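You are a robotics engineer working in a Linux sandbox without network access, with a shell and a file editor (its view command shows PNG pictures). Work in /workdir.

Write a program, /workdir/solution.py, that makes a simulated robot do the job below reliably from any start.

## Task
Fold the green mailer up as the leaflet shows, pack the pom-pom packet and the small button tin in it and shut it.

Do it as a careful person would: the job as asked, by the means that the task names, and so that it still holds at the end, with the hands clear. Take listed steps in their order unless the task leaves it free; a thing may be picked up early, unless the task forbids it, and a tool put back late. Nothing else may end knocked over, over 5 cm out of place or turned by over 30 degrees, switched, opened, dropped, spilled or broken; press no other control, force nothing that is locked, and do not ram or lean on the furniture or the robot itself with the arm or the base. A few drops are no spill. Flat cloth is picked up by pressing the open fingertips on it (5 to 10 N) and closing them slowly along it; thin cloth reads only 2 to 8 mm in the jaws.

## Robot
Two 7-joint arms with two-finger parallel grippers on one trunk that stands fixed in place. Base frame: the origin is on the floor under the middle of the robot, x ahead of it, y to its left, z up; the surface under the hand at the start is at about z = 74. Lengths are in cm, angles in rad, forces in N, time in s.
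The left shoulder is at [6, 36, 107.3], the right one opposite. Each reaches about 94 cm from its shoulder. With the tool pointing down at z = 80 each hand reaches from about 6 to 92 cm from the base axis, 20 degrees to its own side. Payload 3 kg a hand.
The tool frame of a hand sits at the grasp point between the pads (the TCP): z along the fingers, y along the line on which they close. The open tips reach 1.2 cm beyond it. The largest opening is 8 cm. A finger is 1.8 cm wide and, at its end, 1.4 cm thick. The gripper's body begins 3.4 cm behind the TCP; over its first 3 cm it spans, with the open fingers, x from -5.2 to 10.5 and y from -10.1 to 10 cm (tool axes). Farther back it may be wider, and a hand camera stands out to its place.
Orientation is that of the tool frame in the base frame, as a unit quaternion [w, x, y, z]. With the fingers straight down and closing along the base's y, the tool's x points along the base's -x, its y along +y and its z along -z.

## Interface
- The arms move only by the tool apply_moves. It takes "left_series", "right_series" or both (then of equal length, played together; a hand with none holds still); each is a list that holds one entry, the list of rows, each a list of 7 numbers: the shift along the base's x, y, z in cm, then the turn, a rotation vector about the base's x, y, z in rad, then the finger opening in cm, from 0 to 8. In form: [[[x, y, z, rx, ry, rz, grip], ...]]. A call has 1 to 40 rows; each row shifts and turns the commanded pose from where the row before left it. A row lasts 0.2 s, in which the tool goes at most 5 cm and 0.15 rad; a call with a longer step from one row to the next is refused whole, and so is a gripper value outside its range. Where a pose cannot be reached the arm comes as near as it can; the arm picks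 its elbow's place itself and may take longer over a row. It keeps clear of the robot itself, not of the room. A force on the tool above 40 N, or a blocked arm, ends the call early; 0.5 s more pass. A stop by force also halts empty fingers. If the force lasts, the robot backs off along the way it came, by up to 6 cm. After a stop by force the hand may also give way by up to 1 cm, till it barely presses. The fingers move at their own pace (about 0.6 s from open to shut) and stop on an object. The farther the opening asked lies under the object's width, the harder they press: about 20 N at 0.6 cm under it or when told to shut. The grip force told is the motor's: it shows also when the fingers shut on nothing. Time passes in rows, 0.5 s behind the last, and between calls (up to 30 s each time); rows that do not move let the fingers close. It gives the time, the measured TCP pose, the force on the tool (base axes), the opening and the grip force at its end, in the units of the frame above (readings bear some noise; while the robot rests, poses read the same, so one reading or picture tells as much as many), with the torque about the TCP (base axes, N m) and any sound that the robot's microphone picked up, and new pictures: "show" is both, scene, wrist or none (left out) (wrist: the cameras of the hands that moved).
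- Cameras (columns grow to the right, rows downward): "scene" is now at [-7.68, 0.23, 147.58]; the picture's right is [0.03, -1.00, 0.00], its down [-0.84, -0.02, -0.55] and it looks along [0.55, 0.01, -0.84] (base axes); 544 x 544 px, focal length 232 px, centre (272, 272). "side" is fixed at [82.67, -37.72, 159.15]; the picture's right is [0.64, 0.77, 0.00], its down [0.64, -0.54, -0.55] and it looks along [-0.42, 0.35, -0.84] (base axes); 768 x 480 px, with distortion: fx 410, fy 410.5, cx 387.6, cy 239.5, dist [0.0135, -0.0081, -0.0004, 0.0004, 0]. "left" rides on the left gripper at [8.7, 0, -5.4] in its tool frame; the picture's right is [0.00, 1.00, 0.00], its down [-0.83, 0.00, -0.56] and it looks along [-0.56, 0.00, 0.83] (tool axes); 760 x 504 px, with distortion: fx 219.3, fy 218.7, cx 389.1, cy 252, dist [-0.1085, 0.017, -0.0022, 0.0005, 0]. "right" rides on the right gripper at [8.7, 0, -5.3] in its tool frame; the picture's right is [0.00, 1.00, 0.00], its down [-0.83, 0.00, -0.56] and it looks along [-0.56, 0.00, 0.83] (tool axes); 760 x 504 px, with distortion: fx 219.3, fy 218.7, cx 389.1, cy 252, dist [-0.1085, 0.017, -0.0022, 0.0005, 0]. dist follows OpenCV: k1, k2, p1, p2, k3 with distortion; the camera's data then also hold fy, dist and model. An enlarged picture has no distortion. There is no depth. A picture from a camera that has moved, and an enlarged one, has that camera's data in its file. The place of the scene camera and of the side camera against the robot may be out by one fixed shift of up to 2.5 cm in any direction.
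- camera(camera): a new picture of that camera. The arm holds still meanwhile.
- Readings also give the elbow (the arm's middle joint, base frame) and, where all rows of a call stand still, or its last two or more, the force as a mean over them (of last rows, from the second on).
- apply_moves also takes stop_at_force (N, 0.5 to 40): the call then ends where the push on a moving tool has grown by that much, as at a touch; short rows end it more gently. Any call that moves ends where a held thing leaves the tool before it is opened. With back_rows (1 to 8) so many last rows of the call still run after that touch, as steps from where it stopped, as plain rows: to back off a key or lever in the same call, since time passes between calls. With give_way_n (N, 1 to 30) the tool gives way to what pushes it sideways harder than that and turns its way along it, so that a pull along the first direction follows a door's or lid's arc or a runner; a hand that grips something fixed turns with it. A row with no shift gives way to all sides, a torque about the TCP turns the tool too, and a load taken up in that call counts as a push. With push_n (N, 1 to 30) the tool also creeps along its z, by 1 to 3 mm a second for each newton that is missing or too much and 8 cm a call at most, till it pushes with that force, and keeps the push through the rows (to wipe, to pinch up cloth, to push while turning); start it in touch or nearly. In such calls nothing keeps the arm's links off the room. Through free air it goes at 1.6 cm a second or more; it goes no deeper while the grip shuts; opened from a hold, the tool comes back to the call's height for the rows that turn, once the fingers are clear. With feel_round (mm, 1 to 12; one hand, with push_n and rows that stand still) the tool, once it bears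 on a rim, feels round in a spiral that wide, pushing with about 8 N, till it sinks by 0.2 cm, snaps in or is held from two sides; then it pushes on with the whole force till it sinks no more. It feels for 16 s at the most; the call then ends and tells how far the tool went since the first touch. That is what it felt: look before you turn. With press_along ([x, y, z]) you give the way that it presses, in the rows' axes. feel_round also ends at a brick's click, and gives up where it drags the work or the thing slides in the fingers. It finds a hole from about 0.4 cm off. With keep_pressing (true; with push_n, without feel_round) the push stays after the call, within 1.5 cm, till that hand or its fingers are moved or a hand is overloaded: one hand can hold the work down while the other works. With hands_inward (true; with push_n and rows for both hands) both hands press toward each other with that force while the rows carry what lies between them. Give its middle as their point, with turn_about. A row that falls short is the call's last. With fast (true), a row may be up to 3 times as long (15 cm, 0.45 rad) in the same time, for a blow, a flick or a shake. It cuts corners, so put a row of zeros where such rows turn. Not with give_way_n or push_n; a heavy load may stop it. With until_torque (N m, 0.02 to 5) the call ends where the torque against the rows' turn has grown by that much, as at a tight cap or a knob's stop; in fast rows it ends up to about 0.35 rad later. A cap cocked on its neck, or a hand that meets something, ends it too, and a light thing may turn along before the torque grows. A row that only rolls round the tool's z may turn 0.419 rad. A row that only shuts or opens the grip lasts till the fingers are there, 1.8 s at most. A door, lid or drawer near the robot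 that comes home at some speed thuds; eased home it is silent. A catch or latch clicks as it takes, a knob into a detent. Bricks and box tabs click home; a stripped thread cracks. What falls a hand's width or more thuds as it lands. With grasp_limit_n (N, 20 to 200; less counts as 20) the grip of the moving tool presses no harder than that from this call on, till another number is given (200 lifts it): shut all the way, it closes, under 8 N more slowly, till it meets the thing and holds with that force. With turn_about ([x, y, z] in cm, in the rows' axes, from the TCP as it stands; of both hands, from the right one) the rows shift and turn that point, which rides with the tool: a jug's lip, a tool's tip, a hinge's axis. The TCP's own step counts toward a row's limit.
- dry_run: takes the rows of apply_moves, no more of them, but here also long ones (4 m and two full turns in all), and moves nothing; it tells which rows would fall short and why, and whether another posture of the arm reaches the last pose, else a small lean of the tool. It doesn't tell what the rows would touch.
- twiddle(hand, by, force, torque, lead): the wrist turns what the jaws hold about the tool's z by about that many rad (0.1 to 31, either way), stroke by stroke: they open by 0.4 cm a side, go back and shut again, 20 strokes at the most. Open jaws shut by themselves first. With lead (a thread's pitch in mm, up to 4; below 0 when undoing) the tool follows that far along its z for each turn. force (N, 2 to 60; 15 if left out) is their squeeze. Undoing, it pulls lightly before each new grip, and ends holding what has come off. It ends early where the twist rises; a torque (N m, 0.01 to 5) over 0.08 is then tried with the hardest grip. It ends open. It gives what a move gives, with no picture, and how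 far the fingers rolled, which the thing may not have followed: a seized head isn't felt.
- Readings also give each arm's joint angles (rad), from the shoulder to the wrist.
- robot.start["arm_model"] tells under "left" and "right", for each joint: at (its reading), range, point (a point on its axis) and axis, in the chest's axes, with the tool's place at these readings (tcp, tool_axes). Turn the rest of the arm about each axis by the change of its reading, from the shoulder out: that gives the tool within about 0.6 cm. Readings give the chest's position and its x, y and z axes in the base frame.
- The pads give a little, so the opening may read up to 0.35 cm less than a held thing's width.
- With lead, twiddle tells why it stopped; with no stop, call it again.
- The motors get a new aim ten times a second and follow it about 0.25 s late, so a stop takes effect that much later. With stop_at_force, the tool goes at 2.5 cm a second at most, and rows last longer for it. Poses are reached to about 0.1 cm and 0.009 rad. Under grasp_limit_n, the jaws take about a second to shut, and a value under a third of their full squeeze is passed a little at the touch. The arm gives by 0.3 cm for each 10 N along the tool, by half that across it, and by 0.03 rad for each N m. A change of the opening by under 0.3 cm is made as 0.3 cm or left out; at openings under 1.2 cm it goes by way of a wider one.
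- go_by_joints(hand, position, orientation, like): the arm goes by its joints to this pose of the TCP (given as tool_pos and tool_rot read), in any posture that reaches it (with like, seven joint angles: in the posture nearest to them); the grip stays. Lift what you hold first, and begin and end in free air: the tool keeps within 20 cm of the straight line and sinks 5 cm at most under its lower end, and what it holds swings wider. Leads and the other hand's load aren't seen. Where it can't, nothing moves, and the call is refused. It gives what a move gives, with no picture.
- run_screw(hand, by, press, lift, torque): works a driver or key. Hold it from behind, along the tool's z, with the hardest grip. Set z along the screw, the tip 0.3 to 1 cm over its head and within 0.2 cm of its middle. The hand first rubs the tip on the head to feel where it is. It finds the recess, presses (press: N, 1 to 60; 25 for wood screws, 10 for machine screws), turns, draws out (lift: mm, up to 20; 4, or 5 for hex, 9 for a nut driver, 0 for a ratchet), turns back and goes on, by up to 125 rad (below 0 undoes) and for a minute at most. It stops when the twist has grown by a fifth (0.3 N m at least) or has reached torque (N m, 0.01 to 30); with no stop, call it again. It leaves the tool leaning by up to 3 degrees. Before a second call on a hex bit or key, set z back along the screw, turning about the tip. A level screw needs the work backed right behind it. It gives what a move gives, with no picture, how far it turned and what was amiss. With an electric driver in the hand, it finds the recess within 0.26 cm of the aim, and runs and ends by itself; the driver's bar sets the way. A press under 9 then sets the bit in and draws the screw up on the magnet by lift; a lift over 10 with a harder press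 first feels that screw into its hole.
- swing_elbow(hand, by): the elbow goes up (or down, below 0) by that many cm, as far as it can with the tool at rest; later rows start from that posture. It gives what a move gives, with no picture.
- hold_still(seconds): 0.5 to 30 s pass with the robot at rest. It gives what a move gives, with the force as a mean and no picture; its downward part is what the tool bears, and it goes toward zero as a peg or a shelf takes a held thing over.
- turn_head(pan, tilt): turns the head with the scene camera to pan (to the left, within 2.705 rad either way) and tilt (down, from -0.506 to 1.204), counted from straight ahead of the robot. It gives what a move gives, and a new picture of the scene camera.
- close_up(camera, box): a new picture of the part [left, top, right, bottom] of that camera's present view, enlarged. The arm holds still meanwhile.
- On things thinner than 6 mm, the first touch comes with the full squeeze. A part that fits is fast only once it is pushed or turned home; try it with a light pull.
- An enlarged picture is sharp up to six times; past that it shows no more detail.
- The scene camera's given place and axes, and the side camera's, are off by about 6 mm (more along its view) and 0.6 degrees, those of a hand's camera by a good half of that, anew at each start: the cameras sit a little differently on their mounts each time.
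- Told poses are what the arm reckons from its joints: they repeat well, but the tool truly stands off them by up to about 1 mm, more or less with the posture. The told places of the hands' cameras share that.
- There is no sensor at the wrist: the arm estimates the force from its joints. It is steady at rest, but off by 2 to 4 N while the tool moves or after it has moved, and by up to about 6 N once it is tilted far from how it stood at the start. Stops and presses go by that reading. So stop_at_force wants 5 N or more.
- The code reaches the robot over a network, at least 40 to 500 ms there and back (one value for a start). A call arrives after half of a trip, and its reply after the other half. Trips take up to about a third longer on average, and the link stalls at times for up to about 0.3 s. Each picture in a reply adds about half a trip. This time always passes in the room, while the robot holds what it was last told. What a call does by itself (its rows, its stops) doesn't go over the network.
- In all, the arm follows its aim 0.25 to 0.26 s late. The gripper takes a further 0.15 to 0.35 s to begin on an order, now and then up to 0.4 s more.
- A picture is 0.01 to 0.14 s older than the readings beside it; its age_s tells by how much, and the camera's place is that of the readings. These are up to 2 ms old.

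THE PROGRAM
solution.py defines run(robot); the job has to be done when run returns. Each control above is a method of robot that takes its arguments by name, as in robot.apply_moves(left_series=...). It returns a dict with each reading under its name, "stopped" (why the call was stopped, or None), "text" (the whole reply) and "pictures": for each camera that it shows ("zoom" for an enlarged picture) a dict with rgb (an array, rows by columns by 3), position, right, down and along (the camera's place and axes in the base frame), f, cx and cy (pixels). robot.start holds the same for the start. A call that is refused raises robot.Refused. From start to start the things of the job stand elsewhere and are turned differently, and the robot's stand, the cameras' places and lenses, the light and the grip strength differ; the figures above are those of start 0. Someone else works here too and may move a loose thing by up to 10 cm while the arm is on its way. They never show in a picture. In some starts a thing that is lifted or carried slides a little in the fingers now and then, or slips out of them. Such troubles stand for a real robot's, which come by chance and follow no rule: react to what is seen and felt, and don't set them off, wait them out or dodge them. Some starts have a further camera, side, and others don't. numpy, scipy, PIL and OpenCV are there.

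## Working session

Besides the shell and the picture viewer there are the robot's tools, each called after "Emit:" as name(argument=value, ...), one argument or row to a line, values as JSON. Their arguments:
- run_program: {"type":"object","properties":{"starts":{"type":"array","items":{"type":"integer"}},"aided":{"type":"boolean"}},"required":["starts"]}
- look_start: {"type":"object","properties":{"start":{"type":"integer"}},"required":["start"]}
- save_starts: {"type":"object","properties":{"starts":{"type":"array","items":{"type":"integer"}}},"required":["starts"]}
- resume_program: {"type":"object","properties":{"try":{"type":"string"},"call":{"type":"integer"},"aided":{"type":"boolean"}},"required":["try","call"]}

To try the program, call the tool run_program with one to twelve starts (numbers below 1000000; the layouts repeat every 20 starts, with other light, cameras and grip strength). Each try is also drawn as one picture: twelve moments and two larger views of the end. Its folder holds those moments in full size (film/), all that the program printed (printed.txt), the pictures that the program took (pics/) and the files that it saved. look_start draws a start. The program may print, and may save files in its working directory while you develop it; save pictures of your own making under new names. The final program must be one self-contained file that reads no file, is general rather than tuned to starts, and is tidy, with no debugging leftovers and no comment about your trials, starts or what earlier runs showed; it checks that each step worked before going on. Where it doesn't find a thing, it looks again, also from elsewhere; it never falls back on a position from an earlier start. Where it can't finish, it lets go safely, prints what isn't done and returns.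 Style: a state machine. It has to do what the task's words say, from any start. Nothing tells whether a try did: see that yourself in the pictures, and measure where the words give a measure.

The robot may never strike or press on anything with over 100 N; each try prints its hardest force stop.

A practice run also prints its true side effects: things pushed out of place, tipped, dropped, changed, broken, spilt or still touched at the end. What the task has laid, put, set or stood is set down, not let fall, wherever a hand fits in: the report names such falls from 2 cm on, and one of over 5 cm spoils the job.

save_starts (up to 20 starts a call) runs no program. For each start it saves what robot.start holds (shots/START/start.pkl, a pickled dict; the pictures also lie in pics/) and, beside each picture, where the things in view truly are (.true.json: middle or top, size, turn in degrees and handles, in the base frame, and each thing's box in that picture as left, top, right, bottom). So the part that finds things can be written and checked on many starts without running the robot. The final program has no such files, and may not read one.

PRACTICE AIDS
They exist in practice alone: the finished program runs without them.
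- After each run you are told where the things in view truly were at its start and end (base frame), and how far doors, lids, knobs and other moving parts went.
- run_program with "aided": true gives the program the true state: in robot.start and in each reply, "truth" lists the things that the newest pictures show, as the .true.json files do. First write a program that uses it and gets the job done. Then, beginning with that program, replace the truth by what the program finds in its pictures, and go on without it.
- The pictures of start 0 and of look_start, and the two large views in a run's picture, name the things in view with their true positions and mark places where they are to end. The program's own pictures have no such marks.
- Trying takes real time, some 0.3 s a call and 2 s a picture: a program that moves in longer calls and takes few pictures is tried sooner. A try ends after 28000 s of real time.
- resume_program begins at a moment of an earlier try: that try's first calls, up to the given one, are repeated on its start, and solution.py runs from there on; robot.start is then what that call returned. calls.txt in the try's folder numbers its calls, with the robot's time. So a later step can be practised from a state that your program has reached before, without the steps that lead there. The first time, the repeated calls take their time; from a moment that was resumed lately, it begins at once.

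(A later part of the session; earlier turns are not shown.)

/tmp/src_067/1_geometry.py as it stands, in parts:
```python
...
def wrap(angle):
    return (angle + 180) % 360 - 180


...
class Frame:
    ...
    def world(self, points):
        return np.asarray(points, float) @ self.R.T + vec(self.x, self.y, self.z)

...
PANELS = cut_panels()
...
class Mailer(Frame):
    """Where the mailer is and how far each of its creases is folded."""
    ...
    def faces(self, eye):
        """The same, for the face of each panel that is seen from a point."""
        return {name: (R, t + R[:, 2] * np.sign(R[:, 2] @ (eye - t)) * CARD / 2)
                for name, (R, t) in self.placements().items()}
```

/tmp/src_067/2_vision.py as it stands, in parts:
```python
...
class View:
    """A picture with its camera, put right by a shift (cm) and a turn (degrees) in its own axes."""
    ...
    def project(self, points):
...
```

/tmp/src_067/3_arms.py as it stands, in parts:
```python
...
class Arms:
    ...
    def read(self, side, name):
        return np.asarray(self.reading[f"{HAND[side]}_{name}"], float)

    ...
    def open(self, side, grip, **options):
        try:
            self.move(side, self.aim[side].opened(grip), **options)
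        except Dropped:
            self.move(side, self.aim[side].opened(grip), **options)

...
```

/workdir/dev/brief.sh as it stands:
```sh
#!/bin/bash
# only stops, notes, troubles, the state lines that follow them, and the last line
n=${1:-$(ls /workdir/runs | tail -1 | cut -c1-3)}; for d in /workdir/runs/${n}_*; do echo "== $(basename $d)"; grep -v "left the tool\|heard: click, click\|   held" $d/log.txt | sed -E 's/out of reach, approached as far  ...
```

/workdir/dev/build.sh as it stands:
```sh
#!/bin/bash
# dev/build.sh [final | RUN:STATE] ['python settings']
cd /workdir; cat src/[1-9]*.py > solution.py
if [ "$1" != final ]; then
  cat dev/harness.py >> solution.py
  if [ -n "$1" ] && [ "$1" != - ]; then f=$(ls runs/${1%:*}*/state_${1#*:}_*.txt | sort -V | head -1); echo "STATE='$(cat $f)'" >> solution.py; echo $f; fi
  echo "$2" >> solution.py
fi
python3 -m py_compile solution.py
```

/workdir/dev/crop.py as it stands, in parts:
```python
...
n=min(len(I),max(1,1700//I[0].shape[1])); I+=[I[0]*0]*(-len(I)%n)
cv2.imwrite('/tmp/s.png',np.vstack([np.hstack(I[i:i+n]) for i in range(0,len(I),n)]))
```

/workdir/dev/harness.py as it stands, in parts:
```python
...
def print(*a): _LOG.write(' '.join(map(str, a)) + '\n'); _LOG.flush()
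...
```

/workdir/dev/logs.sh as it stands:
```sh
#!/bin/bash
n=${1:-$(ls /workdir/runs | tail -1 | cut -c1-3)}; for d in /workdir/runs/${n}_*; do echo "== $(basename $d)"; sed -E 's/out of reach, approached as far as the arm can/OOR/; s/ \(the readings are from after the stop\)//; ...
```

Emit:
run_program(
  starts=[21,22,24,33,34,39],
  aided=true,
)

```text
start 21: the program ran to its end; ended at 464 s after 245 calls; force stops 0; side effects: kit mailer right inner is still touched; picture: runs/068_start21/film.png
truly, at the start (base frame, cm): green mailer middle [39.3, 3.2, 74.1], turned -61.0 degrees; pom-pom packet middle [45.2, 46.1, 74.9], turned -170.0 degrees; green mailer inside top [39.7, 3.4, 74.3], turned -61.0 degrees; small button tin middle [37.2, -24.9, 74.9], turned 80.0 degrees; green mailer left lid wing middle [49.5, 21.0, 74.1], turned to 0.0 degrees (shut 90.0, open 0.0); green mailer right inner wall middle [48.8, -13.7, 74.1], turned to 0.0 degrees (shut 90.0, open 0.0); green mailer left back ear middle [41.3, 17.5, 74.1], turned to 0.0 degrees (shut 90.0, open 0.0); green mailer right wall top middle [47.2, -10.7, 74.1], turned to 0.0 degrees (shut 90.0, open 0.0); green mailer tuck flap middle [61.8, 15.8, 74.1], turned to -0.0 degrees (shut 90.0, open 0.0); green mailer lid middle [54.6, 11.8, 74.1], turned to -0.0 degrees (shut 90.0, open 0.0); green mailer right back ear middle [52.5, -2.6, 74.1], turned to 0.0 degrees (shut 90.0, open 0.0); green mailer right outer wall middle [45.5, -7.7, 74.1], turned to -0.0 degrees (shut 90.0, open 0.0); green mailer back wall middle [47.0, 7.5, 74.1], turned to -0.0 degrees (shut 90.0, open 0.0); green mailer left wall top middle [31.5, 17.2, 74.1], turned to 0.0 degrees (shut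 90.0, open 0.0); green mailer left inner wall middle [29.9, 20.2, 74.1], turned to 0.0 degrees (shut 90.0, open 0.0); green mailer right lid wing middle [59.7, 2.6, 74.1], turned to 0.0 degrees (shut 90.0, open 0.0)
truly, at the end (base frame, cm): green mailer middle [52.1, -0.1, 74.2], turned -90.0 degrees; pom-pom packet middle [56.7, 33.2, 74.9], turned -125.0 degrees; green mailer inside top [52.5, -0.1, 74.3], turned -90.0 degrees; small button tin middle [56.9, -33.5, 74.9], turned 80.0 degrees; green mailer right inner wall middle [52.3, -19.6, 74.1], turned to 0.2 degrees (shut 90.0, open 0.0); green mailer right wall top middle [52.2, -16.1, 74.1], turned to -0.2 degrees (shut 90.0, open 0.0); green mailer right outer wall middle [52.2, -12.6, 74.2], turned to -0.0 degrees (shut 90.0, open 0.0); green mailer right front ear middle [48.1, -9.6, 77.7], turned to 79.0 degrees (shut 90.0, open 0.0); green mailer right back ear middle [56.6, -8.9, 77.9], turned to 94.1 degrees (shut 90.0, open 0.0); green mailer right lid wing middle [62.2, -10.6, 85.2], turned to -0.2 degrees (shut 90.0, open 0.0); green mailer back wall middle [59.0, -0.1, 77.1], turned to 68.4 degrees (shut 90.0, open 0.0); green mailer front wall middle [45.6, -0.2, 77.2], turned to 74.1 degrees (shut 90.0, open 0.0); green mailer lid middle [62.1, -0.1, 85.1], turned to 0.7 degrees (shut 90.0, open 0.0); green mailer left lid wing middle [62.0, 10.4, 85.2], turned to 0.7 degrees (shut 90.0, open 0.0); green mailer left inner wall middle [52.0, 19.3, 74.2], turned to 0.2 degrees (shut 90.0, open 0.0); green mailer left front ear middle [45.5, 11.3, 77.0], turned to -0.7 degrees (shut 90.0, open 0.0)
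truly, parts that move: green mailer left lid wing turns from 90 (shut) to 0 (open) degrees: 0 at the start, 0 to 0.9 on the way, 0.7 at the end; green mailer right inner wall turns from 90 (shut) to 0 (open) degrees: 0 at the start, 0 to 0.2 on the way, 0.2 at the end; green mailer left back ear turns from 90 (shut) to 0 (open) degrees: 0 at the start, -46.8 to 159.8 on the way, 93.8 at the end; green mailer right wall top turns from 90 (shut) to 0 (open) degrees: 0 at the start, -0.2 to 0.2 on the way, -0.2 at the end; green mailer tuck flap turns from 90 (shut) to 0 (open) degrees: -0 at the start, -0 to 2.8 on the way, 0.7 at the end; green mailer lid turns from 90 (shut) to 0 (open) degrees: -0 at the start, -0.7 to 9.7 on the way, 0.7 at the end; green mailer right back ear turns from 90 (shut) to 0 (open) degrees: 0 at the start, -46.8 to 161.1 on the way, 94.1 at the end; green mailer right outer wall turns from 90 (shut) to 0 (open) degrees: -0 at the start, -0.2 to 2.6 on the way, -0 at the end

start 22: the program ran to its end; ended at 993 s after 529 calls; force stops 0; side effects: none; picture: runs/068_start22/film.png
truly, at the start (base frame, cm): green mailer middle [49.3, 6.8, 74.1], turned -38.0 degrees; pom-pom packet middle [41.4, 33.7, 74.9], turned 85.0 degrees; green mailer inside top [49.5, 7.1, 74.3], turned -38.0 degrees; small button tin middle [42.7, -17.1, 74.9], turned -135.0 degrees; green mailer left lid wing middle [51.8, 27.1, 74.1], turned to 0.0 degrees (shut 90.0, open 0.0); green mailer left back ear middle [45.6, 20.7, 74.1], turned to 0.0 degrees (shut 90.0, open 0.0); green mailer right front ear middle [53.0, -7.1, 74.1], turned to -0.0 degrees (shut 90.0, open 0.0); green mailer front wall middle [43.9, -0.1, 74.1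], turned to 0.0 degrees (shut 90.0, open 0.0); green mailer lid middle [60.1, 20.5, 74.1], turned to -0.0 degrees (shut 90.0, open 0.0); green mailer back wall middle [54.7, 13.8, 74.1], turned to -0.0 degrees (shut 90.0, open 0.0); green mailer right outer wall middle [59.1, -0.9, 74.1], turned to -0.0 degrees (shut 90.0, open 0.0); green mailer left outer wall middle [39.4, 14.5, 74.1], turned to -0.0 degrees (shut 90.0, open 0.0); green mailer tuck flap middle [65.2, 27.0, 74.1], turned to -0.0 degrees (shut 90.0, open 0.0); green mailer left wall top middle [36.7, 16.7, 74.1], turned to 0.0 degrees (shut 90.0, open 0.0); green mailer right wall top middle [61.9, -3.1, 74.1], turned to 0.0 degrees (shut 90.0, open 0.0); green mailer left inner wall middle [34.0, 18.8, 74.1], turned to 0.0 degrees (shut 90.0, open 0.0)
truly, at the end (base frame, cm): green mailer middle [52.9, 0.7, 74.1], turned -89.0 degrees; pom-pom packet middle [52.8, 3.8, 75.2], turned 1.0 degrees; green mailer inside top [53.3, 0.7, 74.3], turned -89.0 degrees; small button tin middle [52.7, -2.3, 75.2], turned -134.0 degrees; green mailer left wall top middle [52.7, 9.7, 80.5], turned to 83.1 degrees (shut 90.0, open 0.0); green mailer right wall top middle [53.0, -8.3, 80.5], turned to 88.7 degrees (shut 90.0, open 0.0); green mailer left front ear middle [49.5, 9.6, 77.2], turned to 89.5 degrees (shut 90.0, open 0.0); green mailer left outer wall middle [52.7, 10.0, 77.3], turned to 89.6 degrees (shut 90.0, open 0.0); green mailer left inner wall middle [52.7, 9.3, 77.4], turned to 96.2 degrees (shut 90.0, open 0.0); green mailer left lid wing middle [52.8, 8.8, 77.9], turned to 92.6 degrees (shut 90.0, open 0.0); green mailer right front ear middle [49.8, -8.4, 77.2], turned to 89.5 degrees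 (shut 90.0, open 0.0); green mailer right outer wall middle [53.0, -8.7, 77.3], turned to 89.6 degrees (shut 90.0, open 0.0); green mailer left back ear middle [55.8, 9.7, 77.1], turned to 89.5 degrees (shut 90.0, open 0.0); green mailer right inner wall middle [53.0, -8.0, 77.4], turned to 90.6 degrees (shut 90.0, open 0.0); green mailer right lid wing middle [53.1, -7.4, 77.9], turned to 92.4 degrees (shut 90.0, open 0.0); green mailer right back ear middle [56.1, -8.3, 77.1], turned to 89.5 degrees (shut 90.0, open 0.0)
truly, parts that move: green mailer left lid wing turns from 90 (shut) to 0 (open) degrees: 0 at the start, -3.3 to 159.3 on the way, 92.6 at the end; green mailer left back ear turns from 90 (shut) to 0 (open) degrees: 0 at the start, -42.7 to 154.5 on the way, 89.5 at the end; green mailer right front ear turns from 90 (shut) to 0 (open) degrees: -0 at the start, -16.6 to 142.2 on the way, 89.5 at the end; green mailer front wall turns from 90 (shut) to 0 (open) degrees: 0 at the start, 0 to 142.4 on the way, 89.3 at the end; green mailer lid turns from 90 (shut) to 0 (open) degrees: -0 at the start, -39.4 to 91.3 on the way, 91.3 at the end; green mailer back wall turns from 90 (shut) to 0 (open) degrees: -0 at the start, -0.1 to 152 on the way, 91.1 at the end; green mailer right outer wall turns from 90 (shut) to 0 (open) degrees: -0 at the start, -0 to 90.4 on the way, 89.6 at the end; green mailer left outer wall turns from 90 (shut) to 0 (open) degrees: -0 at the start, -0.9 to 90.3 on the way, 89.6 at the end

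start 24: the program ran to its end; ended at 1110 s after 573 calls; force stops 0; side effects: none; picture: runs/068_start24/film.png
truly, at the start (base frame, cm): green mailer middle [62.1, 2.3, 74.1], turned 54.0 degrees; pom-pom packet middle [64.1, 29.1, 74.9], turned -32.0 degrees; green mailer inside top [61.8, 2.5, 74.3], turned 54.0 degrees; small button tin middle [64.0, -24.6, 74.9], turned -9.0 degrees; green mailer right lid wing middle [54.1, 21.0, 74.1], turned to 0.0 degrees (shut 90.0, open 0.0); green mailer right back ear middle [61.8, 16.6, 74.1], turned to 0.0 degrees (shut 90.0, open 0.0); end board middle [65.5, 50.3, 79.1], turned -90.0 degrees; green mailer left front ear middle [62.4, -12.1, 74.1], turned to -0.0 degrees (shut 90.0, open 0.0); green mailer tuck flap middle [41.3, 17.3, 74.1], turned to -0.0 degrees (shut 90.0, open 0.0); green mailer lid middle [48.0, 12.5, 74.1], turned to -0.0 degrees (shut 90.0, open 0.0); green mailer left wall top middle [52.7, -10.7, 74.1], turned to 0.0 degrees (shut 90.0, open 0.0); green mailer left inner wall middle [50.7, -13.5, 74.1], turned to 0.0 degrees (shut 90.0, open 0.0); green mailer left outer wall middle [54.8, -7.9, 74.1], turned to -0.0 degrees (shut 90.0, open 0.0); green mailer back wall middle [55.0, 7.4, 74.1], turned to -0.0 degrees (shut 90.0, open 0.0); green mailer right inner wall middle [73.5, 18.0, 74.1], turned to 0.0 degrees (shut 90.0, open 0.0); green mailer right wall top middle [71.5, 15.2, 74.1], turned to 0.0 degrees (shut 90.0, open 0.0)
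truly, at the end (base frame, cm): green mailer middle [52.2, -0.2, 74.1], turned -95.0 degrees; pom-pom packet middle [52.7, 2.9, 75.2], turned -7.0 degrees; green mailer inside top [52.6, -0.2, 74.3], turned -95.0 degrees; small button tin middle [51.3, -3.1, 75.2], turned -15.0 degrees; green mailer right wall top middle [51.5, -9.2, 80.4], turned to 93.4 degrees (shut 90.0, open 0.0); green mailer left wall top middle [53.0, 8.8, 80.5], turned to 86.9 degrees (shut 90.0, open 0.0); green mailer right lid wing middle [51.3, -8.4, 79.7], turned to 89.1 degrees (shut 90.0, open 0.0); green mailer left lid wing middle [52.7, 7.9, 79.7], turned to 91.2 degrees (shut 90.0, open 0.0); green mailer right outer wall middle [51.4, -9.5, 77.3], turned to 89.6 degrees (shut 90.0, open 0.0); green mailer left front ear middle [49.9, 9.0, 77.2], turned to 89.5 degrees (shut 90.0, open 0.0); green mailer right front ear middle [48.3, -8.9, 77.2], turned to 89.5 degrees (shut 90.0, open 0.0); green mailer right inner wall middle [51.5, -8.8, 77.3], turned to 85.9 degrees (shut 90.0, open 0.0); green mailer left outer wall middle [53.0, 9.1, 77.3], turned to 89.6 degrees (shut 90.0, open 0.0); green mailer right back ear middle [54.6, -9.5, 77.2], turned to 89.5 degrees (shut 90.0, open 0.0); green mailer left inner wall middle [53.0, 8.4, 77.4], turned to 92.5 degrees (shut 90.0, open 0.0); green mailer left back ear middle [56.2, 8.5, 77.2], turned to 89.5 degrees (shut 90.0, open 0.0)
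truly, parts that move: green mailer right lid wing turns from 90 (shut) to 0 (open) degrees: 0 at the start, 0 to 156.8 on the way, 89.1 at the end; green mailer right back ear turns from 90 (shut) to 0 (open) degrees: 0 at the start, -43 to 157 on the way, 89.5 at the end; green mailer left front ear turns from 90 (shut) to 0 (open) degrees: -0 at the start, -13.2 to 137.1 on the way, 89.5 at the end; green mailer tuck flap turns from 90 (shut) to 0 (open) degrees: -0 at the start, -0 to 110.3 on the way, 100.1 at the end; green mailer lid turns from 90 (shut) to 0 (open) degrees: -0 at the start, -39.5 to 80.5 on the way, 75.1 at the end; green mailer left wall top turns from 90 (shut) to 0 (open) degrees: 0 at the start, -0.1 to 99.6 on the way, 86.9 at the end; green mailer left inner wall turns from 90 (shut) to 0 (open) degrees: 0 at the start, 0 to 105 on the way, 92.5 at the end; green mailer left outer wall turns from 90 (shut) to 0 (open) degrees: -0 at the start, -1.2 to 90.4 on the way, 89.6 at the end

start 33: the program ran to its end; ended at 145 s after 100 calls; force stops 0; side effects: kit mailer is still touched; picture: runs/068_start33/film.png
truly, at the start (base frame, cm): green mailer middle [41.0, 3.8, 74.1], turned -109.0 degrees; pom-pom packet middle [35.8, 29.4, 74.9], turned 108.0 degrees; green mailer inside top [41.4, 3.7, 74.3], turned -109.0 degrees; small button tin middle [37.2, -32.4, 74.9], turned -41.0 degrees; green mailer right lid wing middle [54.0, -11.9, 74.1], turned to 0.0 degrees (shut 90.0, open 0.0); green mailer right back ear middle [45.4, -9.9, 74.1], turned to 0.0 degrees (shut 90.0, open 0.0); green mailer right wall top middle [35.7, -11.3, 74.1], turned to 0.0 degrees (shut 90.0, open 0.0); green mailer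 right inner wall middle [34.6, -14.5, 74.1], turned to 0.0 degrees (shut 90.0, open 0.0); green mailer lid middle [57.5, -1.9, 74.1], turned to -0.0 degrees (shut 90.0, open 0.0); green mailer right outer wall middle [36.9, -8.0, 74.1], turned to -0.0 degrees (shut 90.0, open 0.0); green mailer left inner wall middle [47.4, 22.1, 74.1], turned to 0.0 degrees (shut 90.0, open 0.0); green mailer back wall middle [49.3, 0.9, 74.1], turned to -0.0 degrees (shut 90.0, open 0.0); green mailer tuck flap middle [65.3, -4.7, 74.1], turned to -0.0 degrees (shut 90.0, open 0.0); green mailer left wall top middle [46.3, 18.9, 74.1], turned to 0.0 degrees (shut 90.0, open 0.0); green mailer left back ear middle [53.0, 11.8, 74.1], turned to 0.0 degrees (shut 90.0, open 0.0); green mailer left lid wing middle [61.0, 8.0, 74.1], turned to 0.0 degrees (shut 90.0, open 0.0)
truly, at the end (base frame, cm): green mailer middle [31.9, 1.7, 74.1], turned -91.0 degrees; pom-pom packet middle [57.2, 33.3, 74.9], turned -125.0 degrees; green mailer inside top [32.3, 1.7, 74.3], turned -91.0 degrees; small button tin middle [57.2, -33.4, 74.9], turned -41.0 degrees; green mailer back wall middle [40.7, 1.6, 74.1], turned to 0.0 degrees (shut 90.0, open 0.0); green mailer left back ear middle [40.7, 13.1, 74.1], turned to 0.0 degrees (shut 90.0, open 0.0); green mailer left outer wall middle [32.1, 14.2, 74.1], turned to 0.0 degrees (shut 90.0, open 0.0); green mailer front wall middle [23.2, 1.8, 74.2], turned to -0.0 degrees (shut 90.0, open 0.0); green mailer left wall top middle [32.1, 17.7, 74.2], turned to -0.0 degrees (shut 90.0, open 0.0); green mailer lid middle [49.4, 1.5, 74.2], turned to 0.0 degrees (shut 90.0, open 0.0); green mailer right back ear middle [40.5, -9.9, 74.2], turned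 to 0.0 degrees (shut 90.0, open 0.0); green mailer left front ear middle [23.4, 13.3, 74.2], turned to 0.0 degrees (shut 90.0, open 0.0); green mailer left lid wing middle [49.5, 12.0, 74.2], turned to 0.0 degrees (shut 90.0, open 0.0); green mailer right outer wall middle [31.8, -10.8, 74.2], turned to 0.0 degrees (shut 90.0, open 0.0); green mailer left inner wall middle [32.2, 21.1, 74.2], turned to 0.0 degrees (shut 90.0, open 0.0); green mailer right front ear middle [23.1, -9.7, 74.2], turned to 0.0 degrees (shut 90.0, open 0.0)
truly, parts that move: green mailer right lid wing turns from 90 (shut) to 0 (open) degrees: 0 at the start, 0 to 0 on the way, 0 at the end; green mailer right back ear turns from 90 (shut) to 0 (open) degrees: 0 at the start, 0 to 0 on the way, 0 at the end; green mailer right wall top turns from 90 (shut) to 0 (open) degrees: 0 at the start, 0 to 0 on the way, 0 at the end; green mailer right inner wall turns from 90 (shut) to 0 (open) degrees: 0 at the start, 0 to 0 on the way, -0 at the end; green mailer lid turns from 90 (shut) to 0 (open) degrees: -0 at the start, -0 to -0 on the way, 0 at the end; green mailer right outer wall turns from 90 (shut) to 0 (open) degrees: -0 at the start, -0 to -0 on the way, 0 at the end; green mailer left inner wall turns from 90 (shut) to 0 (open) degrees: 0 at the start, 0 to 0 on the way, 0 at the end; green mailer back wall turns from 90 (shut) to 0 (open) degrees: -0 at the start, -0 to -0 on the way, 0 at the end

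start 34: the program ran to its end; ended at 183 s after 120 calls; force stops 0; side effects: kit mailer is still touched; picture: runs/068_start34/film.png
truly, at the start (base frame, cm): green mailer middle [41.5, 1.4, 74.1], turned -90.0 degrees; pom-pom packet middle [45.9, 38.7, 74.9], turned 144.0 degrees; green mailer inside top [41.9, 1.4, 74.3], turned -90.0 degrees; small button tin middle [38.8, -35.1, 74.9], turned -34.0 degrees; green mailer left inner wall middle [41.6, 20.8, 74.1], turned to 0.0 degrees (shut 90.0, open 0.0); green mailer left wall top middle [41.6, 17.4, 74.1], turned to 0.0 degrees (shut 90.0, open 0.0); green mailer left outer wall middle [41.6, 13.9, 74.1], turned to -0.0 degrees (shut 90.0, open 0.0); green mailer left back ear middle [50.3, 12.9, 74.1], turned to 0.0 degrees (shut 90.0, open 0.0); green mailer left front ear middle [32.9, 13.0, 74.1], turned to -0.0 degrees (shut 90.0, open 0.0); green mailer left lid wing middle [59.1, 11.8, 74.1], turned to 0.0 degrees (shut 90.0, open 0.0); green mailer right back ear middle [50.1, -10.1, 74.1], turned to 0.0 degrees (shut 90.0, open 0.0); green mailer right lid wing middle [59.0, -9.2, 74.1], turned to 0.0 degrees (shut 90.0, open 0.0); green mailer right inner wall middle [41.4, -18.0, 74.1], turned to 0.0 degrees (shut 90.0, open 0.0); green mailer right wall top middle [41.4, -14.6, 74.1], turned to 0.0 degrees (shut 90.0, open 0.0); green mailer right outer wall middle [41.5, -11.1, 74.1], turned to -0.0 degrees (shut 90.0, open 0.0); green mailer back wall middle [50.4, 1.4, 74.1], turned to -0.0 degrees (shut 90.0, open 0.0)
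truly, at the end (base frame, cm): green mailer middle [32.3, -3.9, 74.1], turned -96.0 degrees; pom-pom packet middle [56.8, 33.0, 74.9], turned -125.0 degrees; green mailer inside top [32.7, -4.0, 74.3], turned -96.0 degrees; small button tin middle [57.1, -33.7, 74.9], turned -33.0 degrees; green mailer back wall middle [41.1, -4.9, 74.1], turned to 0.0 degrees (shut 90.0, open 0.0); green mailer left back ear middle [42.2, 6.6, 74.1], turned to 0.0 degrees (shut 90.0, open 0.0); green mailer left outer wall middle [33.7, 8.5, 74.1], turned to 0.0 degrees (shut 90.0, open 0.0); green mailer front wall middle [23.6, -2.9, 74.2], turned to -0.0 degrees (shut 90.0, open 0.0); green mailer left wall top middle [34.1, 12.0, 74.2], turned to 0.0 degrees (shut 90.0, open 0.0); green mailer lid middle [49.7, -5.8, 74.2], turned to -0.0 degrees (shut 90.0, open 0.0); green mailer left front ear middle [25.0, 8.5, 74.2], turned to 0.0 degrees (shut 90.0, open 0.0); green mailer right back ear middle [39.7, -16.3, 74.2], turned to 0.0 degrees (shut 90.0, open 0.0); green mailer left lid wing middle [50.8, 4.6, 74.2], turned to 0.0 degrees (shut 90.0, open 0.0); green mailer right outer wall middle [30.9, -16.3, 74.2], turned to 0.0 degrees (shut 90.0, open 0.0); green mailer left inner wall middle [34.5, 15.4, 74.2], turned to -0.0 degrees (shut 90.0, open 0.0); green mailer right front ear middle [22.4, -14.4, 74.2], turned to 0.0 degrees (shut 90.0, open 0.0)
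truly, parts that move: green mailer left inner wall turns from 90 (shut) to 0 (open) degrees: 0 at the start, 0 to 0 on the way, -0 at the end; green mailer left wall top turns from 90 (shut) to 0 (open) degrees: 0 at the start, 0 to 0 on the way, 0 at the end; green mailer left outer wall turns from 90 (shut) to 0 (open) degrees: -0 at the start, -0 to -0 on the way, 0 at the end; green mailer left back ear turns from 90 (shut) to 0 (open) degrees: 0 at the start, 0 to 0 on the way, 0 at the end; green mailer left front ear turns from 90 (shut) to 0 (open) degrees: -0 at the start, -0 to -0 on the way, 0 at the end; green mailer left lid wing turns from 90 (shut) to 0 (open) degrees: 0 at the start, 0 to 0 on the way, 0 at the end; green mailer right back ear turns from 90 (shut) to 0 (open) degrees: 0 at the start, 0 to 0 on the way, 0 at the end; green mailer right lid wing turns from 90 (shut) to 0 (open) degrees: 0 at the start, 0 to 0 on the way, 0 at the end

start 39: the program ran to its end; ended at 1205 s after 573 calls; force stops 0; side effects: none; picture: runs/068_start39/film.png
truly, at the start (base frame, cm): green mailer middle [63.3, 7.1, 74.1], turned 125.0 degrees; pom-pom packet middle [65.0, 31.4, 74.9], turned -134.0 degrees; green mailer inside top [63.0, 6.9, 74.3], turned 125.0 degrees; small button tin middle [57.2, -29.2, 74.9], turned 42.0 degrees; end board middle [60.5, 45.3, 79.1], turned -90.0 degrees; green mailer right inner wall middle [52.3, 23.1, 74.1], turned to 0.0 degrees (shut 90.0, open 0.0); green mailer right wall top middle [54.2, 20.3, 74.1], turned to 0.0 degrees (shut 90.0, open 0.0); green mailer left lid wing middle [54.9, -11.4, 74.1], turned to 0.0 degrees (shut 90.0, open 0.0); green mailer right front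 ear middle [63.9, 21.5, 74.1], turned to -0.0 degrees (shut 90.0, open 0.0); green mailer right outer wall middle [56.2, 17.4, 74.1], turned to -0.0 degrees (shut 90.0, open 0.0); green mailer left back ear middle [62.7, -7.2, 74.1], turned to 0.0 degrees (shut 90.0, open 0.0); green mailer tuck flap middle [42.1, -7.4, 74.1], turned to -0.0 degrees (shut 90.0, open 0.0); green mailer lid middle [49.0, -2.8, 74.1], turned to -0.0 degrees (shut 90.0, open 0.0); holder rod middle [55.1, 55.1, 77.1], turned 89.0 degrees; holder rod middle [60.3, 55.1, 77.1], turned 89.0 degrees; rod rest middle [60.5, 52.5, 75.5], turned -90.0 degrees
truly, at the end (base frame, cm): green mailer middle [52.7, 0.0, 74.1], turned -89.0 degrees; pom-pom packet middle [52.8, 2.9, 75.2], turned -179.0 degrees; green mailer inside top [53.1, 0.0, 74.3], turned -89.0 degrees; small button tin middle [52.8, -3.1, 75.2], turned 43.0 degrees; green mailer left wall top middle [52.6, 9.0, 80.5], turned to 83.6 degrees (shut 90.0, open 0.0); green mailer right wall top middle [52.8, -9.0, 80.4], turned to 91.6 degrees (shut 90.0, open 0.0); green mailer right front ear middle [49.6, -9.1, 77.2], turned to 89.5 degrees (shut 90.0, open 0.0); green mailer left front ear middle [49.4, 9.0, 77.2], turned to 89.5 degrees (shut 90.0, open 0.0); green mailer left outer wall middle [52.6, 9.3, 77.3], turned to 89.6 degrees (shut 90.0, open 0.0); green mailer right outer wall middle [52.8, -9.4, 77.3], turned to 89.6 degrees (shut 90.0, open 0.0); green mailer left inner wall middle [52.6, 8.6, 77.4], turned to 95.7 degrees (shut 90.0, open 0.0); green mailer left lid wing middle [52.7, 8.1, 77.9], turned to 92.1 degrees (shut 90.0, open 0.0); green mailer right inner wall middle [52.8, -8.6, 77.3], turned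 to 87.7 degrees (shut 90.0, open 0.0); green mailer right lid wing middle [52.9, -8.0, 77.9], turned to 94.0 degrees (shut 90.0, open 0.0); green mailer left back ear middle [55.7, 9.0, 77.1], turned to 89.5 degrees (shut 90.0, open 0.0); green mailer right back ear middle [55.9, -9.0, 77.1], turned to 89.5 degrees (shut 90.0, open 0.0)
truly, parts that move: green mailer right inner wall turns from 90 (shut) to 0 (open) degrees: 0 at the start, 0 to 109.4 on the way, 87.7 at the end; green mailer right wall top turns from 90 (shut) to 0 (open) degrees: 0 at the start, -0.2 to 99.2 on the way, 91.6 at the end; green mailer left lid wing turns from 90 (shut) to 0 (open) degrees: 0 at the start, -2 to 157.4 on the way, 92.1 at the end; green mailer right front ear turns from 90 (shut) to 0 (open) degrees: -0 at the start, -14.9 to 142.3 on the way, 89.5 at the end; green mailer right outer wall turns from 90 (shut) to 0 (open) degrees: -0 at the start, -0.1 to 90.3 on the way, 89.6 at the end; green mailer left back ear turns from 90 (shut) to 0 (open) degrees: 0 at the start, -46.3 to 155.7 on the way, 89.5 at the end; green mailer tuck flap turns from 90 (shut) to 0 (open) degrees: -0 at the start, -0 to 113.6 on the way, 88.4 at the end; green mailer lid turns from 90 (shut) to 0 (open) degrees: -0 at the start, -39.3 to 91.2 on the way, 91.2 at the end
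```

```bash
cd /workdir; dev/brief.sh
```

```text
== 068_start21
  #98 NOTE right hand OOR: row 4 (row 4: the arm would meet the robot's body; short by 0.3 cm and 0.0 rad)
4 [84] raise the front wall t=175 F25 e37 m16r4 (31.5,3.1,6.4) err(0.0,0.1,-0.6)  
    #222 in_place False q0.55 n184 (55.9,-0.1,0.5) err(3.7,0.1,0.5)
    #245 look (52.6,-0.2,-0.4) err(0.5,-0.1,-0.4) q0.57 n174
  !! Trouble the mailer isn't seen as it should look turn_in_ear:1264 _look2:1372 look:974
10 [216] turn in the left back ear t=464 F16 e36 m26l4 (52.6,-0.2,-0.4) err(0.5,-0.1,-0.4) back=68 front=74 Rbe=94 Rfe=79 
== 068_start22
21 [483] shut the lid t=993 F15 e36 m26l4 (53.1,0.9,0.9) err(0.2,0.2,-0.1) Lw=93 Rw=92 back=91 front=89 Lbe=90 Rbe=90 Lfe=90 Rfe=90 Lo=90 Ro=90 Lt=83 Rt=89 Li=96 Ri=91 
== 068_start24
21 [528] shut the lid t=1110 F30 e35 m25r4 (52.2,0.0,-6.5) err(0.0,0.2,-1.5) Lw=91 Rw=89 back=89 front=90 Lbe=90 Rbe=90 Lfe=90 Rfe=90 Lo=90 Ro=90 Lt=87 Rt=93 Li=92 Ri=86 
== 068_start33
  #100 NOTE right hand OOR: row 7 (row 7: the arm would meet the other arm; short by 0.9 cm and 0.0 rad)
  !! Trouble the right hand can't reach play:1003 move:994 move:529 move_both:522
4 [88] raise the front wall t=145 F23 e37 m6r4 (31.9,1.5,-0.6) err(0.0,-0.2,0.4)  
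== 068_start34
  #120 NOTE right hand OOR: row 5 (row 5: the arm would meet the other arm; short by 2.7 cm and 0.0 rad)
  !! Trouble the right hand can't reach play:1003 move:994 move:529 move_both:522
4 [106] raise the front wall t=183 F25 e37 m11r4 (32.2,-3.8,-6.2) err(-0.1,0.1,-0.2)  
== 068_start39
21 [528] shut the lid t=1205 F15 e36 m25r4 (52.8,0.1,0.7) err(0.1,0.1,-0.3) Lw=92 Rw=94 back=91 front=89 Lbe=90 Rbe=90 Lfe=90 Rfe=90 Lo=90 Ro=90 Lt=84 Rt=92 Li=96 Ri=88 
```

```bash
cd /workdir; tail -12 runs/068_start24/log.txt | cut -c1-200; dev/build.sh 068_start24:21 'LOOKS=True;VERBOSE=True;PEEK=True'
```

```text
14 [386] raise the left side wall t=799 F7 e33 m25r4 (52.1,-0.7,-4.2) err(-0.2,-0.1,0.8) back=88 front=90 Lbe=90 Rbe=90 Lfe=86 Rfe=90 Lo=44 Ro=90 Rt=81 Ri=98 
  #414 STOP stopped in row 3 (left hand): the held thing left the tool; the commanded pose is now the measured one
  #425 NOTE heard: click, click
15 [404] lock the left side wall t=853 F27 e34 m21l4 (52.4,-0.6,-5.8) err(-0.0,0.2,-1.8) back=89 front=90 Rbe=90 Lfe=90 Rfe=90 Lo=90 Ro=90 Lt=86 Rt=81 Li=93 Ri=98 
   held [-1.83  2.8 ] -5.696836675986674
16 [433] pack the pom-pom packet t=884 F2 e34 m26l4 (52.4,-0.6,-5.8) err(-0.0,0.2,-1.8) back=89 front=90 Rbe=90 Lfe=90 Rfe=90 Lo=90 Ro=90 Lt=86 Rt=81 Li=93 Ri=98 
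   held [-2.55 -2.86] -88.00653136848042
17 [456] pack the button tin t=914 F4 e36 m26l4 (52.4,-0.5,-5.9) err(-0.0,0.3,-1.9) back=89 front=90 Rbe=90 Lfe=90 Rfe=90 Lo=90 Ro=90 Lt=86 Rt=81 Li=93 Ri=98 
18 [479] fold the right wing t=957 F5 e34 m7l5 (52.3,-0.3,-6.9) err(-0.0,0.2,-0.9) back=89 front=90 Lbe=90 Lfe=90 Rfe=90 Lo=90 Lt=87 Rt=81 Li=94 Ri=98 
19 [496] fold the left wing t=1006 F3 e35 m23r4 (52.5,-0.0,-9.0) err(0.0,0.3,-2.0) Rw=92 back=89 front=90 Rbe=90 Lfe=90 Rfe=90 Ro=90 Lt=86 Rt=80 Li=93 Ri=100 
20 [516] fold the tuck flap t=1035 F7 e26 m26l4 (52.5,-0.0,-9.0) err(-0.0,0.3,-2.0) Rw=92 lid=-20 back=89 front=90 Rbe=90 Lfe=90 Rfe=90 Ro=90 Lt=86 Rt=80 Li=93 Ri=100 
21 [528] shut the lid t=1110 F30 e35 m25r4 (52.2,0.0,-6.5) err(0.0,0.2,-1.5) Lw=91 Rw=89 back=89 front=90 Lbe=90 Rbe=90 Lfe=90 Rfe=90 Lo=90 Ro=90 Lt=87 Rt=93 Li=92 Ri=86 
runs/068_start24/state_21_528.txt
```

Emit:
resume_program(
  try="068_start24",
  call=528,
  aided=true,
)

```text
start 24: the program ran to its end; ended at 1114 s after 45 calls; force stops 0; side effects: none; picture: runs/069_start24/film.png
truly, at the start (base frame, cm): green mailer middle [62.1, 2.3, 74.1], turned 54.0 degrees; pom-pom packet middle [64.1, 29.1, 74.9], turned -32.0 degrees; green mailer inside top [61.8, 2.5, 74.3], turned 54.0 degrees; small button tin middle [64.0, -24.6, 74.9], turned -9.0 degrees; green mailer right lid wing middle [54.1, 21.0, 74.1], turned to 0.0 degrees (shut 90.0, open 0.0); green mailer right back ear middle [61.8, 16.6, 74.1], turned to 0.0 degrees (shut 90.0, open 0.0); end board middle [65.5, 50.3, 79.1], turned -90.0 degrees; green mailer left front ear middle [62.4, -12.1, 74.1], turned to -0.0 degrees (shut 90.0, open 0.0); green mailer tuck flap middle [41.3, 17.3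, 74.1], turned to -0.0 degrees (shut 90.0, open 0.0); green mailer lid middle [48.0, 12.5, 74.1], turned to -0.0 degrees (shut 90.0, open 0.0); green mailer left wall top middle [52.7, -10.7, 74.1], turned to 0.0 degrees (shut 90.0, open 0.0); green mailer left inner wall middle [50.7, -13.5, 74.1], turned to 0.0 degrees (shut 90.0, open 0.0); green mailer left outer wall middle [54.8, -7.9, 74.1], turned to -0.0 degrees (shut 90.0, open 0.0); green mailer back wall middle [55.0, 7.4, 74.1], turned to -0.0 degrees (shut 90.0, open 0.0); green mailer right inner wall middle [73.5, 18.0, 74.1], turned to 0.0 degrees (shut 90.0, open 0.0); green mailer right wall top middle [71.5, 15.2, 74.1], turned to 0.0 degrees (shut 90.0, open 0.0)
truly, at the end (base frame, cm): green mailer middle [52.5, -0.3, 74.1], turned -94.0 degrees; pom-pom packet middle [52.9, 2.8, 75.2], turned -6.0 degrees; green mailer inside top [52.9, -0.4, 74.3], turned -94.0 degrees; small button tin middle [51.6, -3.2, 75.2], turned -14.0 degrees; green mailer right wall top middle [51.8, -9.3, 80.4], turned to 93.5 degrees (shut 90.0, open 0.0); green mailer left wall top middle [53.2, 8.7, 80.5], turned to 86.8 degrees (shut 90.0, open 0.0); green mailer right lid wing middle [51.6, -8.5, 79.5], turned to 89.2 degrees (shut 90.0, open 0.0); green mailer left lid wing middle [52.9, 7.8, 79.5], turned to 91.2 degrees (shut 90.0, open 0.0); green mailer right outer wall middle [51.8, -9.7, 77.3], turned to 89.6 degrees (shut 90.0, open 0.0); green mailer right front ear middle [48.7, -9.1, 77.2], turned to 89.5 degrees (shut 90.0, open 0.0); green mailer left front ear middle [50.1, 8.9, 77.2], turned to 89.5 degrees (shut 90.0, open 0.0); green mailer right inner wall middle [51.8, -8.9, 77.3], turned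 to 85.9 degrees (shut 90.0, open 0.0); green mailer left outer wall middle [53.2, 9.0, 77.3], turned to 89.6 degrees (shut 90.0, open 0.0); green mailer right back ear middle [55.0, -9.6, 77.2], turned to 89.5 degrees (shut 90.0, open 0.0); green mailer left inner wall middle [53.2, 8.3, 77.4], turned to 92.5 degrees (shut 90.0, open 0.0); green mailer left back ear middle [56.4, 8.4, 77.2], turned to 89.5 degrees (shut 90.0, open 0.0)
truly, parts that move: green mailer right lid wing turns from 90 (shut) to 0 (open) degrees: 0 at the start, 0 to 156.8 on the way, 89.2 at the end; green mailer right back ear turns from 90 (shut) to 0 (open) degrees: 0 at the start, -43 to 157 on the way, 89.5 at the end; green mailer left front ear turns from 90 (shut) to 0 (open) degrees: -0 at the start, -13.2 to 137.1 on the way, 89.5 at the end; green mailer tuck flap turns from 90 (shut) to 0 (open) degrees: -0 at the start, -0 to 111.2 on the way, 99.5 at the end; green mailer lid turns from 90 (shut) to 0 (open) degrees: -0 at the start, -39.5 to 80.2 on the way, 76.6 at the end; green mailer left wall top turns from 90 (shut) to 0 (open) degrees: 0 at the start, -0.1 to 99.6 on the way, 86.8 at the end; green mailer left inner wall turns from 90 (shut) to 0 (open) degrees: 0 at the start, 0 to 105 on the way, 92.5 at the end; green mailer left outer wall turns from 90 (shut) to 0 (open) degrees: -0 at the start, -1.2 to 90.4 on the way, 89.6 at the end
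```

```bash
cd /workdir; dev/logs.sh | sed -E 's/ q\[[^]]*\] e-?[0-9]+//; s/ (Lbe|Rbe|Lfe|Rfe|Lo|Ro|Lt|Rt|Li|Ri)=[0-9]+//g'
```

```text
== 069_start24
   #529 apply r [48.54 -8.87 80.05] F[ 0 -1  1] g3.03 Rw=91 lid=-20 back=89 front=90
   #530 apply r [43.59 -8.12 87.03] F[-1 -1  0] g3.03 Rw=91 flap=60 lid=-20 back=89 front=90
   #531 go_by r [ 48.01 -27.03  98.01] F[-1  0  0] g3.03 
   #532 go_by r [ 50.2  -13.48 109.09] F[0 0 1] g3.03 
   #533 apply r [ 50.2  -13.5  109.09] F[-1  0  0] g8.0 Lw=91 Rw=91 flap=60 lid=-20 back=89 front=90
   #534 apply r [ 50.06 -14.81  88.74] F[-1  1  2] g8.0 Lw=91 Rw=91 flap=60 lid=-20 back=89 front=90
    #535 in_place True q1.00 n261 (52.5,-0.0,-9.0) err(-0.0,0.3,-2.0)
   #536 apply r [50.89 -9.87 83.73] F[-2  0  1] g8.0 Lw=91 Rw=91 flap=60 lid=-20 back=89 front=90
   #537 apply r [50.89 -9.84 82.5 ] F[-1  0  3] g8.0 Rw=91 flap=60 lid=-20 back=89 front=90
   #538 hold_ 
   #539 apply r [50.89 -9.79 81.77] F[-4 -1 11] g8.0 Rw=91 flap=60 lid=-20 back=89 front=90
   #540 apply r [50.88 -9.82 81.76] F[-2  0 13] g8.0 Rw=91 flap=60 lid=-20 back=89 front=90
   #541 apply r [50.88 -9.77 81.71] F[-2 -1 15] g8.0 Rw=91 flap=60 lid=-20 back=89 front=90
   #542 apply r [50.88 -9.77 81.7 ] F[-3  0 16] g8.0 Rw=91 flap=60 lid=-20 back=89 front=90
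   #543 apply r [50.88 -9.75 81.66] F[-3  0 17] g8.0 Rw=91 flap=60 lid=-20 back=89 front=90
   #544 go_by l [44.36 27.58 98.5 ] F[ 0 -1  1] g3.97 
   #545 apply l [44.45 27.57 98.52] F[ 0 -1  1] g7.67 Rw=91 flap=60 lid=-20 back=89 front=90
   #546 apply l [63.19  1.15 94.82] F[ 1 -1  1] g7.67 Lw=91 Rw=91 flap=68 lid=-22 back=89 front=90
   #547 apply l [63.19  1.16 93.87] F[0 0 3] g7.69 Lw=91 Rw=91 flap=80 lid=-25 back=89 front=90
   #548 apply l [62.22  1.29 92.62] F[1 0 2] g8.0 Lw=91 Rw=91 flap=94 lid=-23 back=89 front=90
   #549 apply l [61.75  1.37 91.61] F[2 0 3] g8.0 Lw=91 Rw=91 flap=104 lid=-22 back=89 front=90
   #550 apply l [61.17  1.46 91.7 ] F[ 2 -1  3] g6.72 Lw=91 Rw=91 flap=105 lid=-22 back=89 front=90
   #551 apply l [60.58  1.58 91.91] F[ 2 -1  4] g5.43 Lw=91 Rw=91 flap=105 lid=-22 back=89 front=90
   #552 apply l [59.65  1.72 92.01] F[ 2 -2  5] g4.28 Lw=91 Rw=91 flap=103 lid=-15 back=90 front=90
   #553 apply l [57.03  2.12 91.09] F[ 1 -2  4] g4.26 Lw=91 Rw=91 flap=108 lid=-3 back=91 front=90
   #554 apply l [54.62  2.52 89.98] F[1 0 4] g4.57 Lw=91 Rw=91 flap=109 lid=13 back=91 front=90
   #555 apply l [52.5   2.81 88.43] F[ 1 -2  3] g4.63 Lw=91 Rw=91 flap=110 lid=27 back=91 front=90
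   #556 apply l [50.98  3.03 86.46] F[-1 -1  5] g4.87 Lw=91 Rw=91 flap=110 lid=42 back=91 front=90
   #557 apply l [50.59  3.12 84.91] F[-2 -1  6] g5.34 Lw=91 Rw=91 flap=111 lid=51 back=91 front=90
   #558 apply l [50.48  3.11 84.08] F[-3  0  5] g5.7 Lw=91 Rw=91 flap=110 lid=56 back=91 front=90
   #559 apply l [50.58  3.08 83.37] F[-3  0  6] g6.06 Lw=91 Rw=91 flap=109 lid=62 back=91 front=90
   #560 apply l [50.67  3.11 83.04] F[-3 -1  7] g6.07 Lw=91 Rw=91 flap=104 lid=70 back=89 front=90
   #561 apply l [50.65  3.1  82.83] F[-3  0  7] g6.04 Lw=91 Rw=91 flap=100 lid=76 back=90 front=90
   #562 apply l [50.62  3.13 83.  ] F[ 6 -3 10] g6.1 Lw=91 Rw=91 flap=100 lid=77 back=90 front=90
   #563 apply l [50.62  3.13 83.19] F[ 9 -1 18] g6.13 Lw=91 Rw=91 flap=100 lid=77 back=91 front=90
   #564 apply l [50.76  3.1  83.19] F[ 8 -2 24] g6.08 Lw=91 Rw=90 flap=98 lid=79 back=89 front=90
   #565 apply l [50.85  3.08 83.26] F[ 7  0 30] g6.04 Lw=91 Rw=90 flap=97 lid=80 back=89 front=90
   #566 hold_ 
   #567 apply l [50.52  3.16 83.37] F[ 7 -3 10] g6.09 Lw=91 Rw=90 flap=98 lid=80 back=89 front=90
   #568 apply l [50.08  3.29 91.82] F[ 1 -2  1] g6.0 Lw=91 Rw=90 flap=98 lid=80 back=89 front=90
   #569 go_by l [47.93 27.   98.04] F[ 0 -1  1] g6.0 
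   #570 apply r [50.79 -9.79 82.21] F[-2  0 -1] g8.0 Lw=91 Rw=89 flap=100 lid=77 back=89 front=90
   #571 apply r [ 49.92 -14.74  86.21] F[0 1 1] g8.0 Lw=91 Rw=89 flap=100 lid=77 back=89 front=90
   #572 go_by r [ 48.   -27.03  97.98] F[-1  0  2] g8.0 
    #573 look (52.5,-0.1,-6.0) err(-0.0,0.2,-2.0) q0.99 n169
21 [528] shut the lid t=1114 F31 e36 m25r4 (52.5,-0.1,-6.0) err(-0.0,0.2,-2.0) Lw=91 Rw=89 back=89 front=90 
```

```bash
cd /workdir; cat dev/py; cat > /tmp/a.py <<'E'
import pickle,numpy as np
S=pickle.load(open('/workdir/runs/068_start24/snaps.pkl','rb'))
print(len(S)); n,pic,mount,mv,T,name=S[-3]
print(n,name,pic['rgb'].shape,pic['f'],mv)
print(T['green mailer']); print(T['green mailer lid'])
E
python3 /tmp/a.py
```

```text
#!/bin/bash
cd /workdir; PYTHONPATH=/workdir/dev:$PYTHONPATH exec python3 "$@"
37
516 fold the left wing (544, 544, 3) 807.7 {'x': np.float64(52.522869372670115), 'y': np.float64(-0.038840074321939144), 'z': 74.0, 'yaw': np.float64(-9.020866024149939), 'folds': {'front': 88, 'back': 88, 'right back ear': 88, 'right front ear': 88, 'left back ear': 88, 'left front ear': 88, 'right outer': 90, 'right top': 85, 'right inner': 95, 'left outer': 90, 'left top': 85, 'left inner': 95, 'right wing': 90, 'lid': np.float64(1.6575787113978442), 'left wing': 90}}
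{'name': 'green mailer', 'centre': [52.5, -0.3, 74.2], 'size': [18.6, 11.3, 0.3], 'yaw': -97.0, 'tilt': 0, 'foot_top_z': [74.0, 74.3]}
{'name': 'green mailer lid', 'centre': [58.3, -1.0, 86.0], 'moves': 'turns', 'axis': [-0.13, -0.99, 0.0], 'pivot': [58.2, -1.0, 80.5], 'now': -0.5, 'shut_open': [90.0, 0.0]}
```

```bash
cd /workdir; cat > dev/snaps.py <<'E'
import pickle,glob,numpy as np,sys
src=''.join(open(f).read() for f in sorted(glob.glob('/workdir/src/[1-5]*.py')))
exec(src,globals())
np.set_printoptions(precision=2, suppress=True, linewidth=200)
NAMES={'left lid wing':'left wing','right lid wing':'right wing','tuck flap':'flap','lid':'lid','back wall':'back','front wall':'front','left back ear':'left back ear','right back ear':'right back ear','left front ear':'left front ear','right front ear':'right front ear','left outer wall':'left outer','right outer wall':'right outer','left wall top':'left top','right wall top':'right top','left inner wall':'left inner','right inner wall':'right inner'}
def truth(T):
    m=T['green mailer']; yaw=m['yaw']+90; ys=[yaw]
    for n in ('lid','back wall','front wall','tuck flap'):
        t=T.get('green mailer '+n)
        if t: a=t['axis']; ys.append(yaw+((np.degrees(np.arctan2(-a[0],a[1]))-yaw+90)%180-90))
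    return Mailer(m['centre'][0],m['centre'][1],74.0,np.mean(ys[:2]),{v:T['green mailer '+k]['now'] for k,v in NAMES.items() if 'green mailer '+k in T})
def load(pat):
    for f in sorted(glob.glob('/workdir/runs/'+pat+'/snaps.pkl')):
        for n,pic,mount,mv,T,name in pickle.load(open(f,'rb')):
            if 'green mailer' in T: yield f.split('/')[-2],n,pic,mount,Mailer(**mv),truth(T),name
def overlay(pic,mount,M,scale=2):
    v=View(pic,mount); im=cv2.resize(np.ascontiguousarray(v.rgb),None,fx=scale,fy=scale,interpolation=cv2.INTER_CUBIC)
    for name,(R,t) in M.faces(v.eye).items():
        p=(v.project(PANELS[name].corners@R.T+t)+0.5)*scale-0.5
        cv2.polylines(im,[np.int32(p*16)],True,(255,255,0),1,cv2.LINE_AA,4)
    return im
def err(M,G): return np.array([M.x-G.x,M.y-G.y,wrap(M.yaw-G.yaw)])
E
cat > /tmp/a.py <<'E'
from snaps import *
ims=[]
for r,n,pic,mount,M,G,name in load('068_start24'):
    if n in (516,433,386):
        for MM in (M, replace(G,folds={**M.folds,**G.folds})):
            im=overlay(pic,mount,MM,3); c=np.int32(View(pic,mount).project(M.world((3,0,8)))*3)
            ims.append(im[c[1]-310:c[1]+310,c[0]-300:c[0]+300])
cv2.imwrite('/tmp/s.png',np.vstack([np.hstack(ims[0::2]),np.hstack(ims[1::2])])[...,::-1])
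E
dev/py /tmp/a.py
```

```text
(no output)
```

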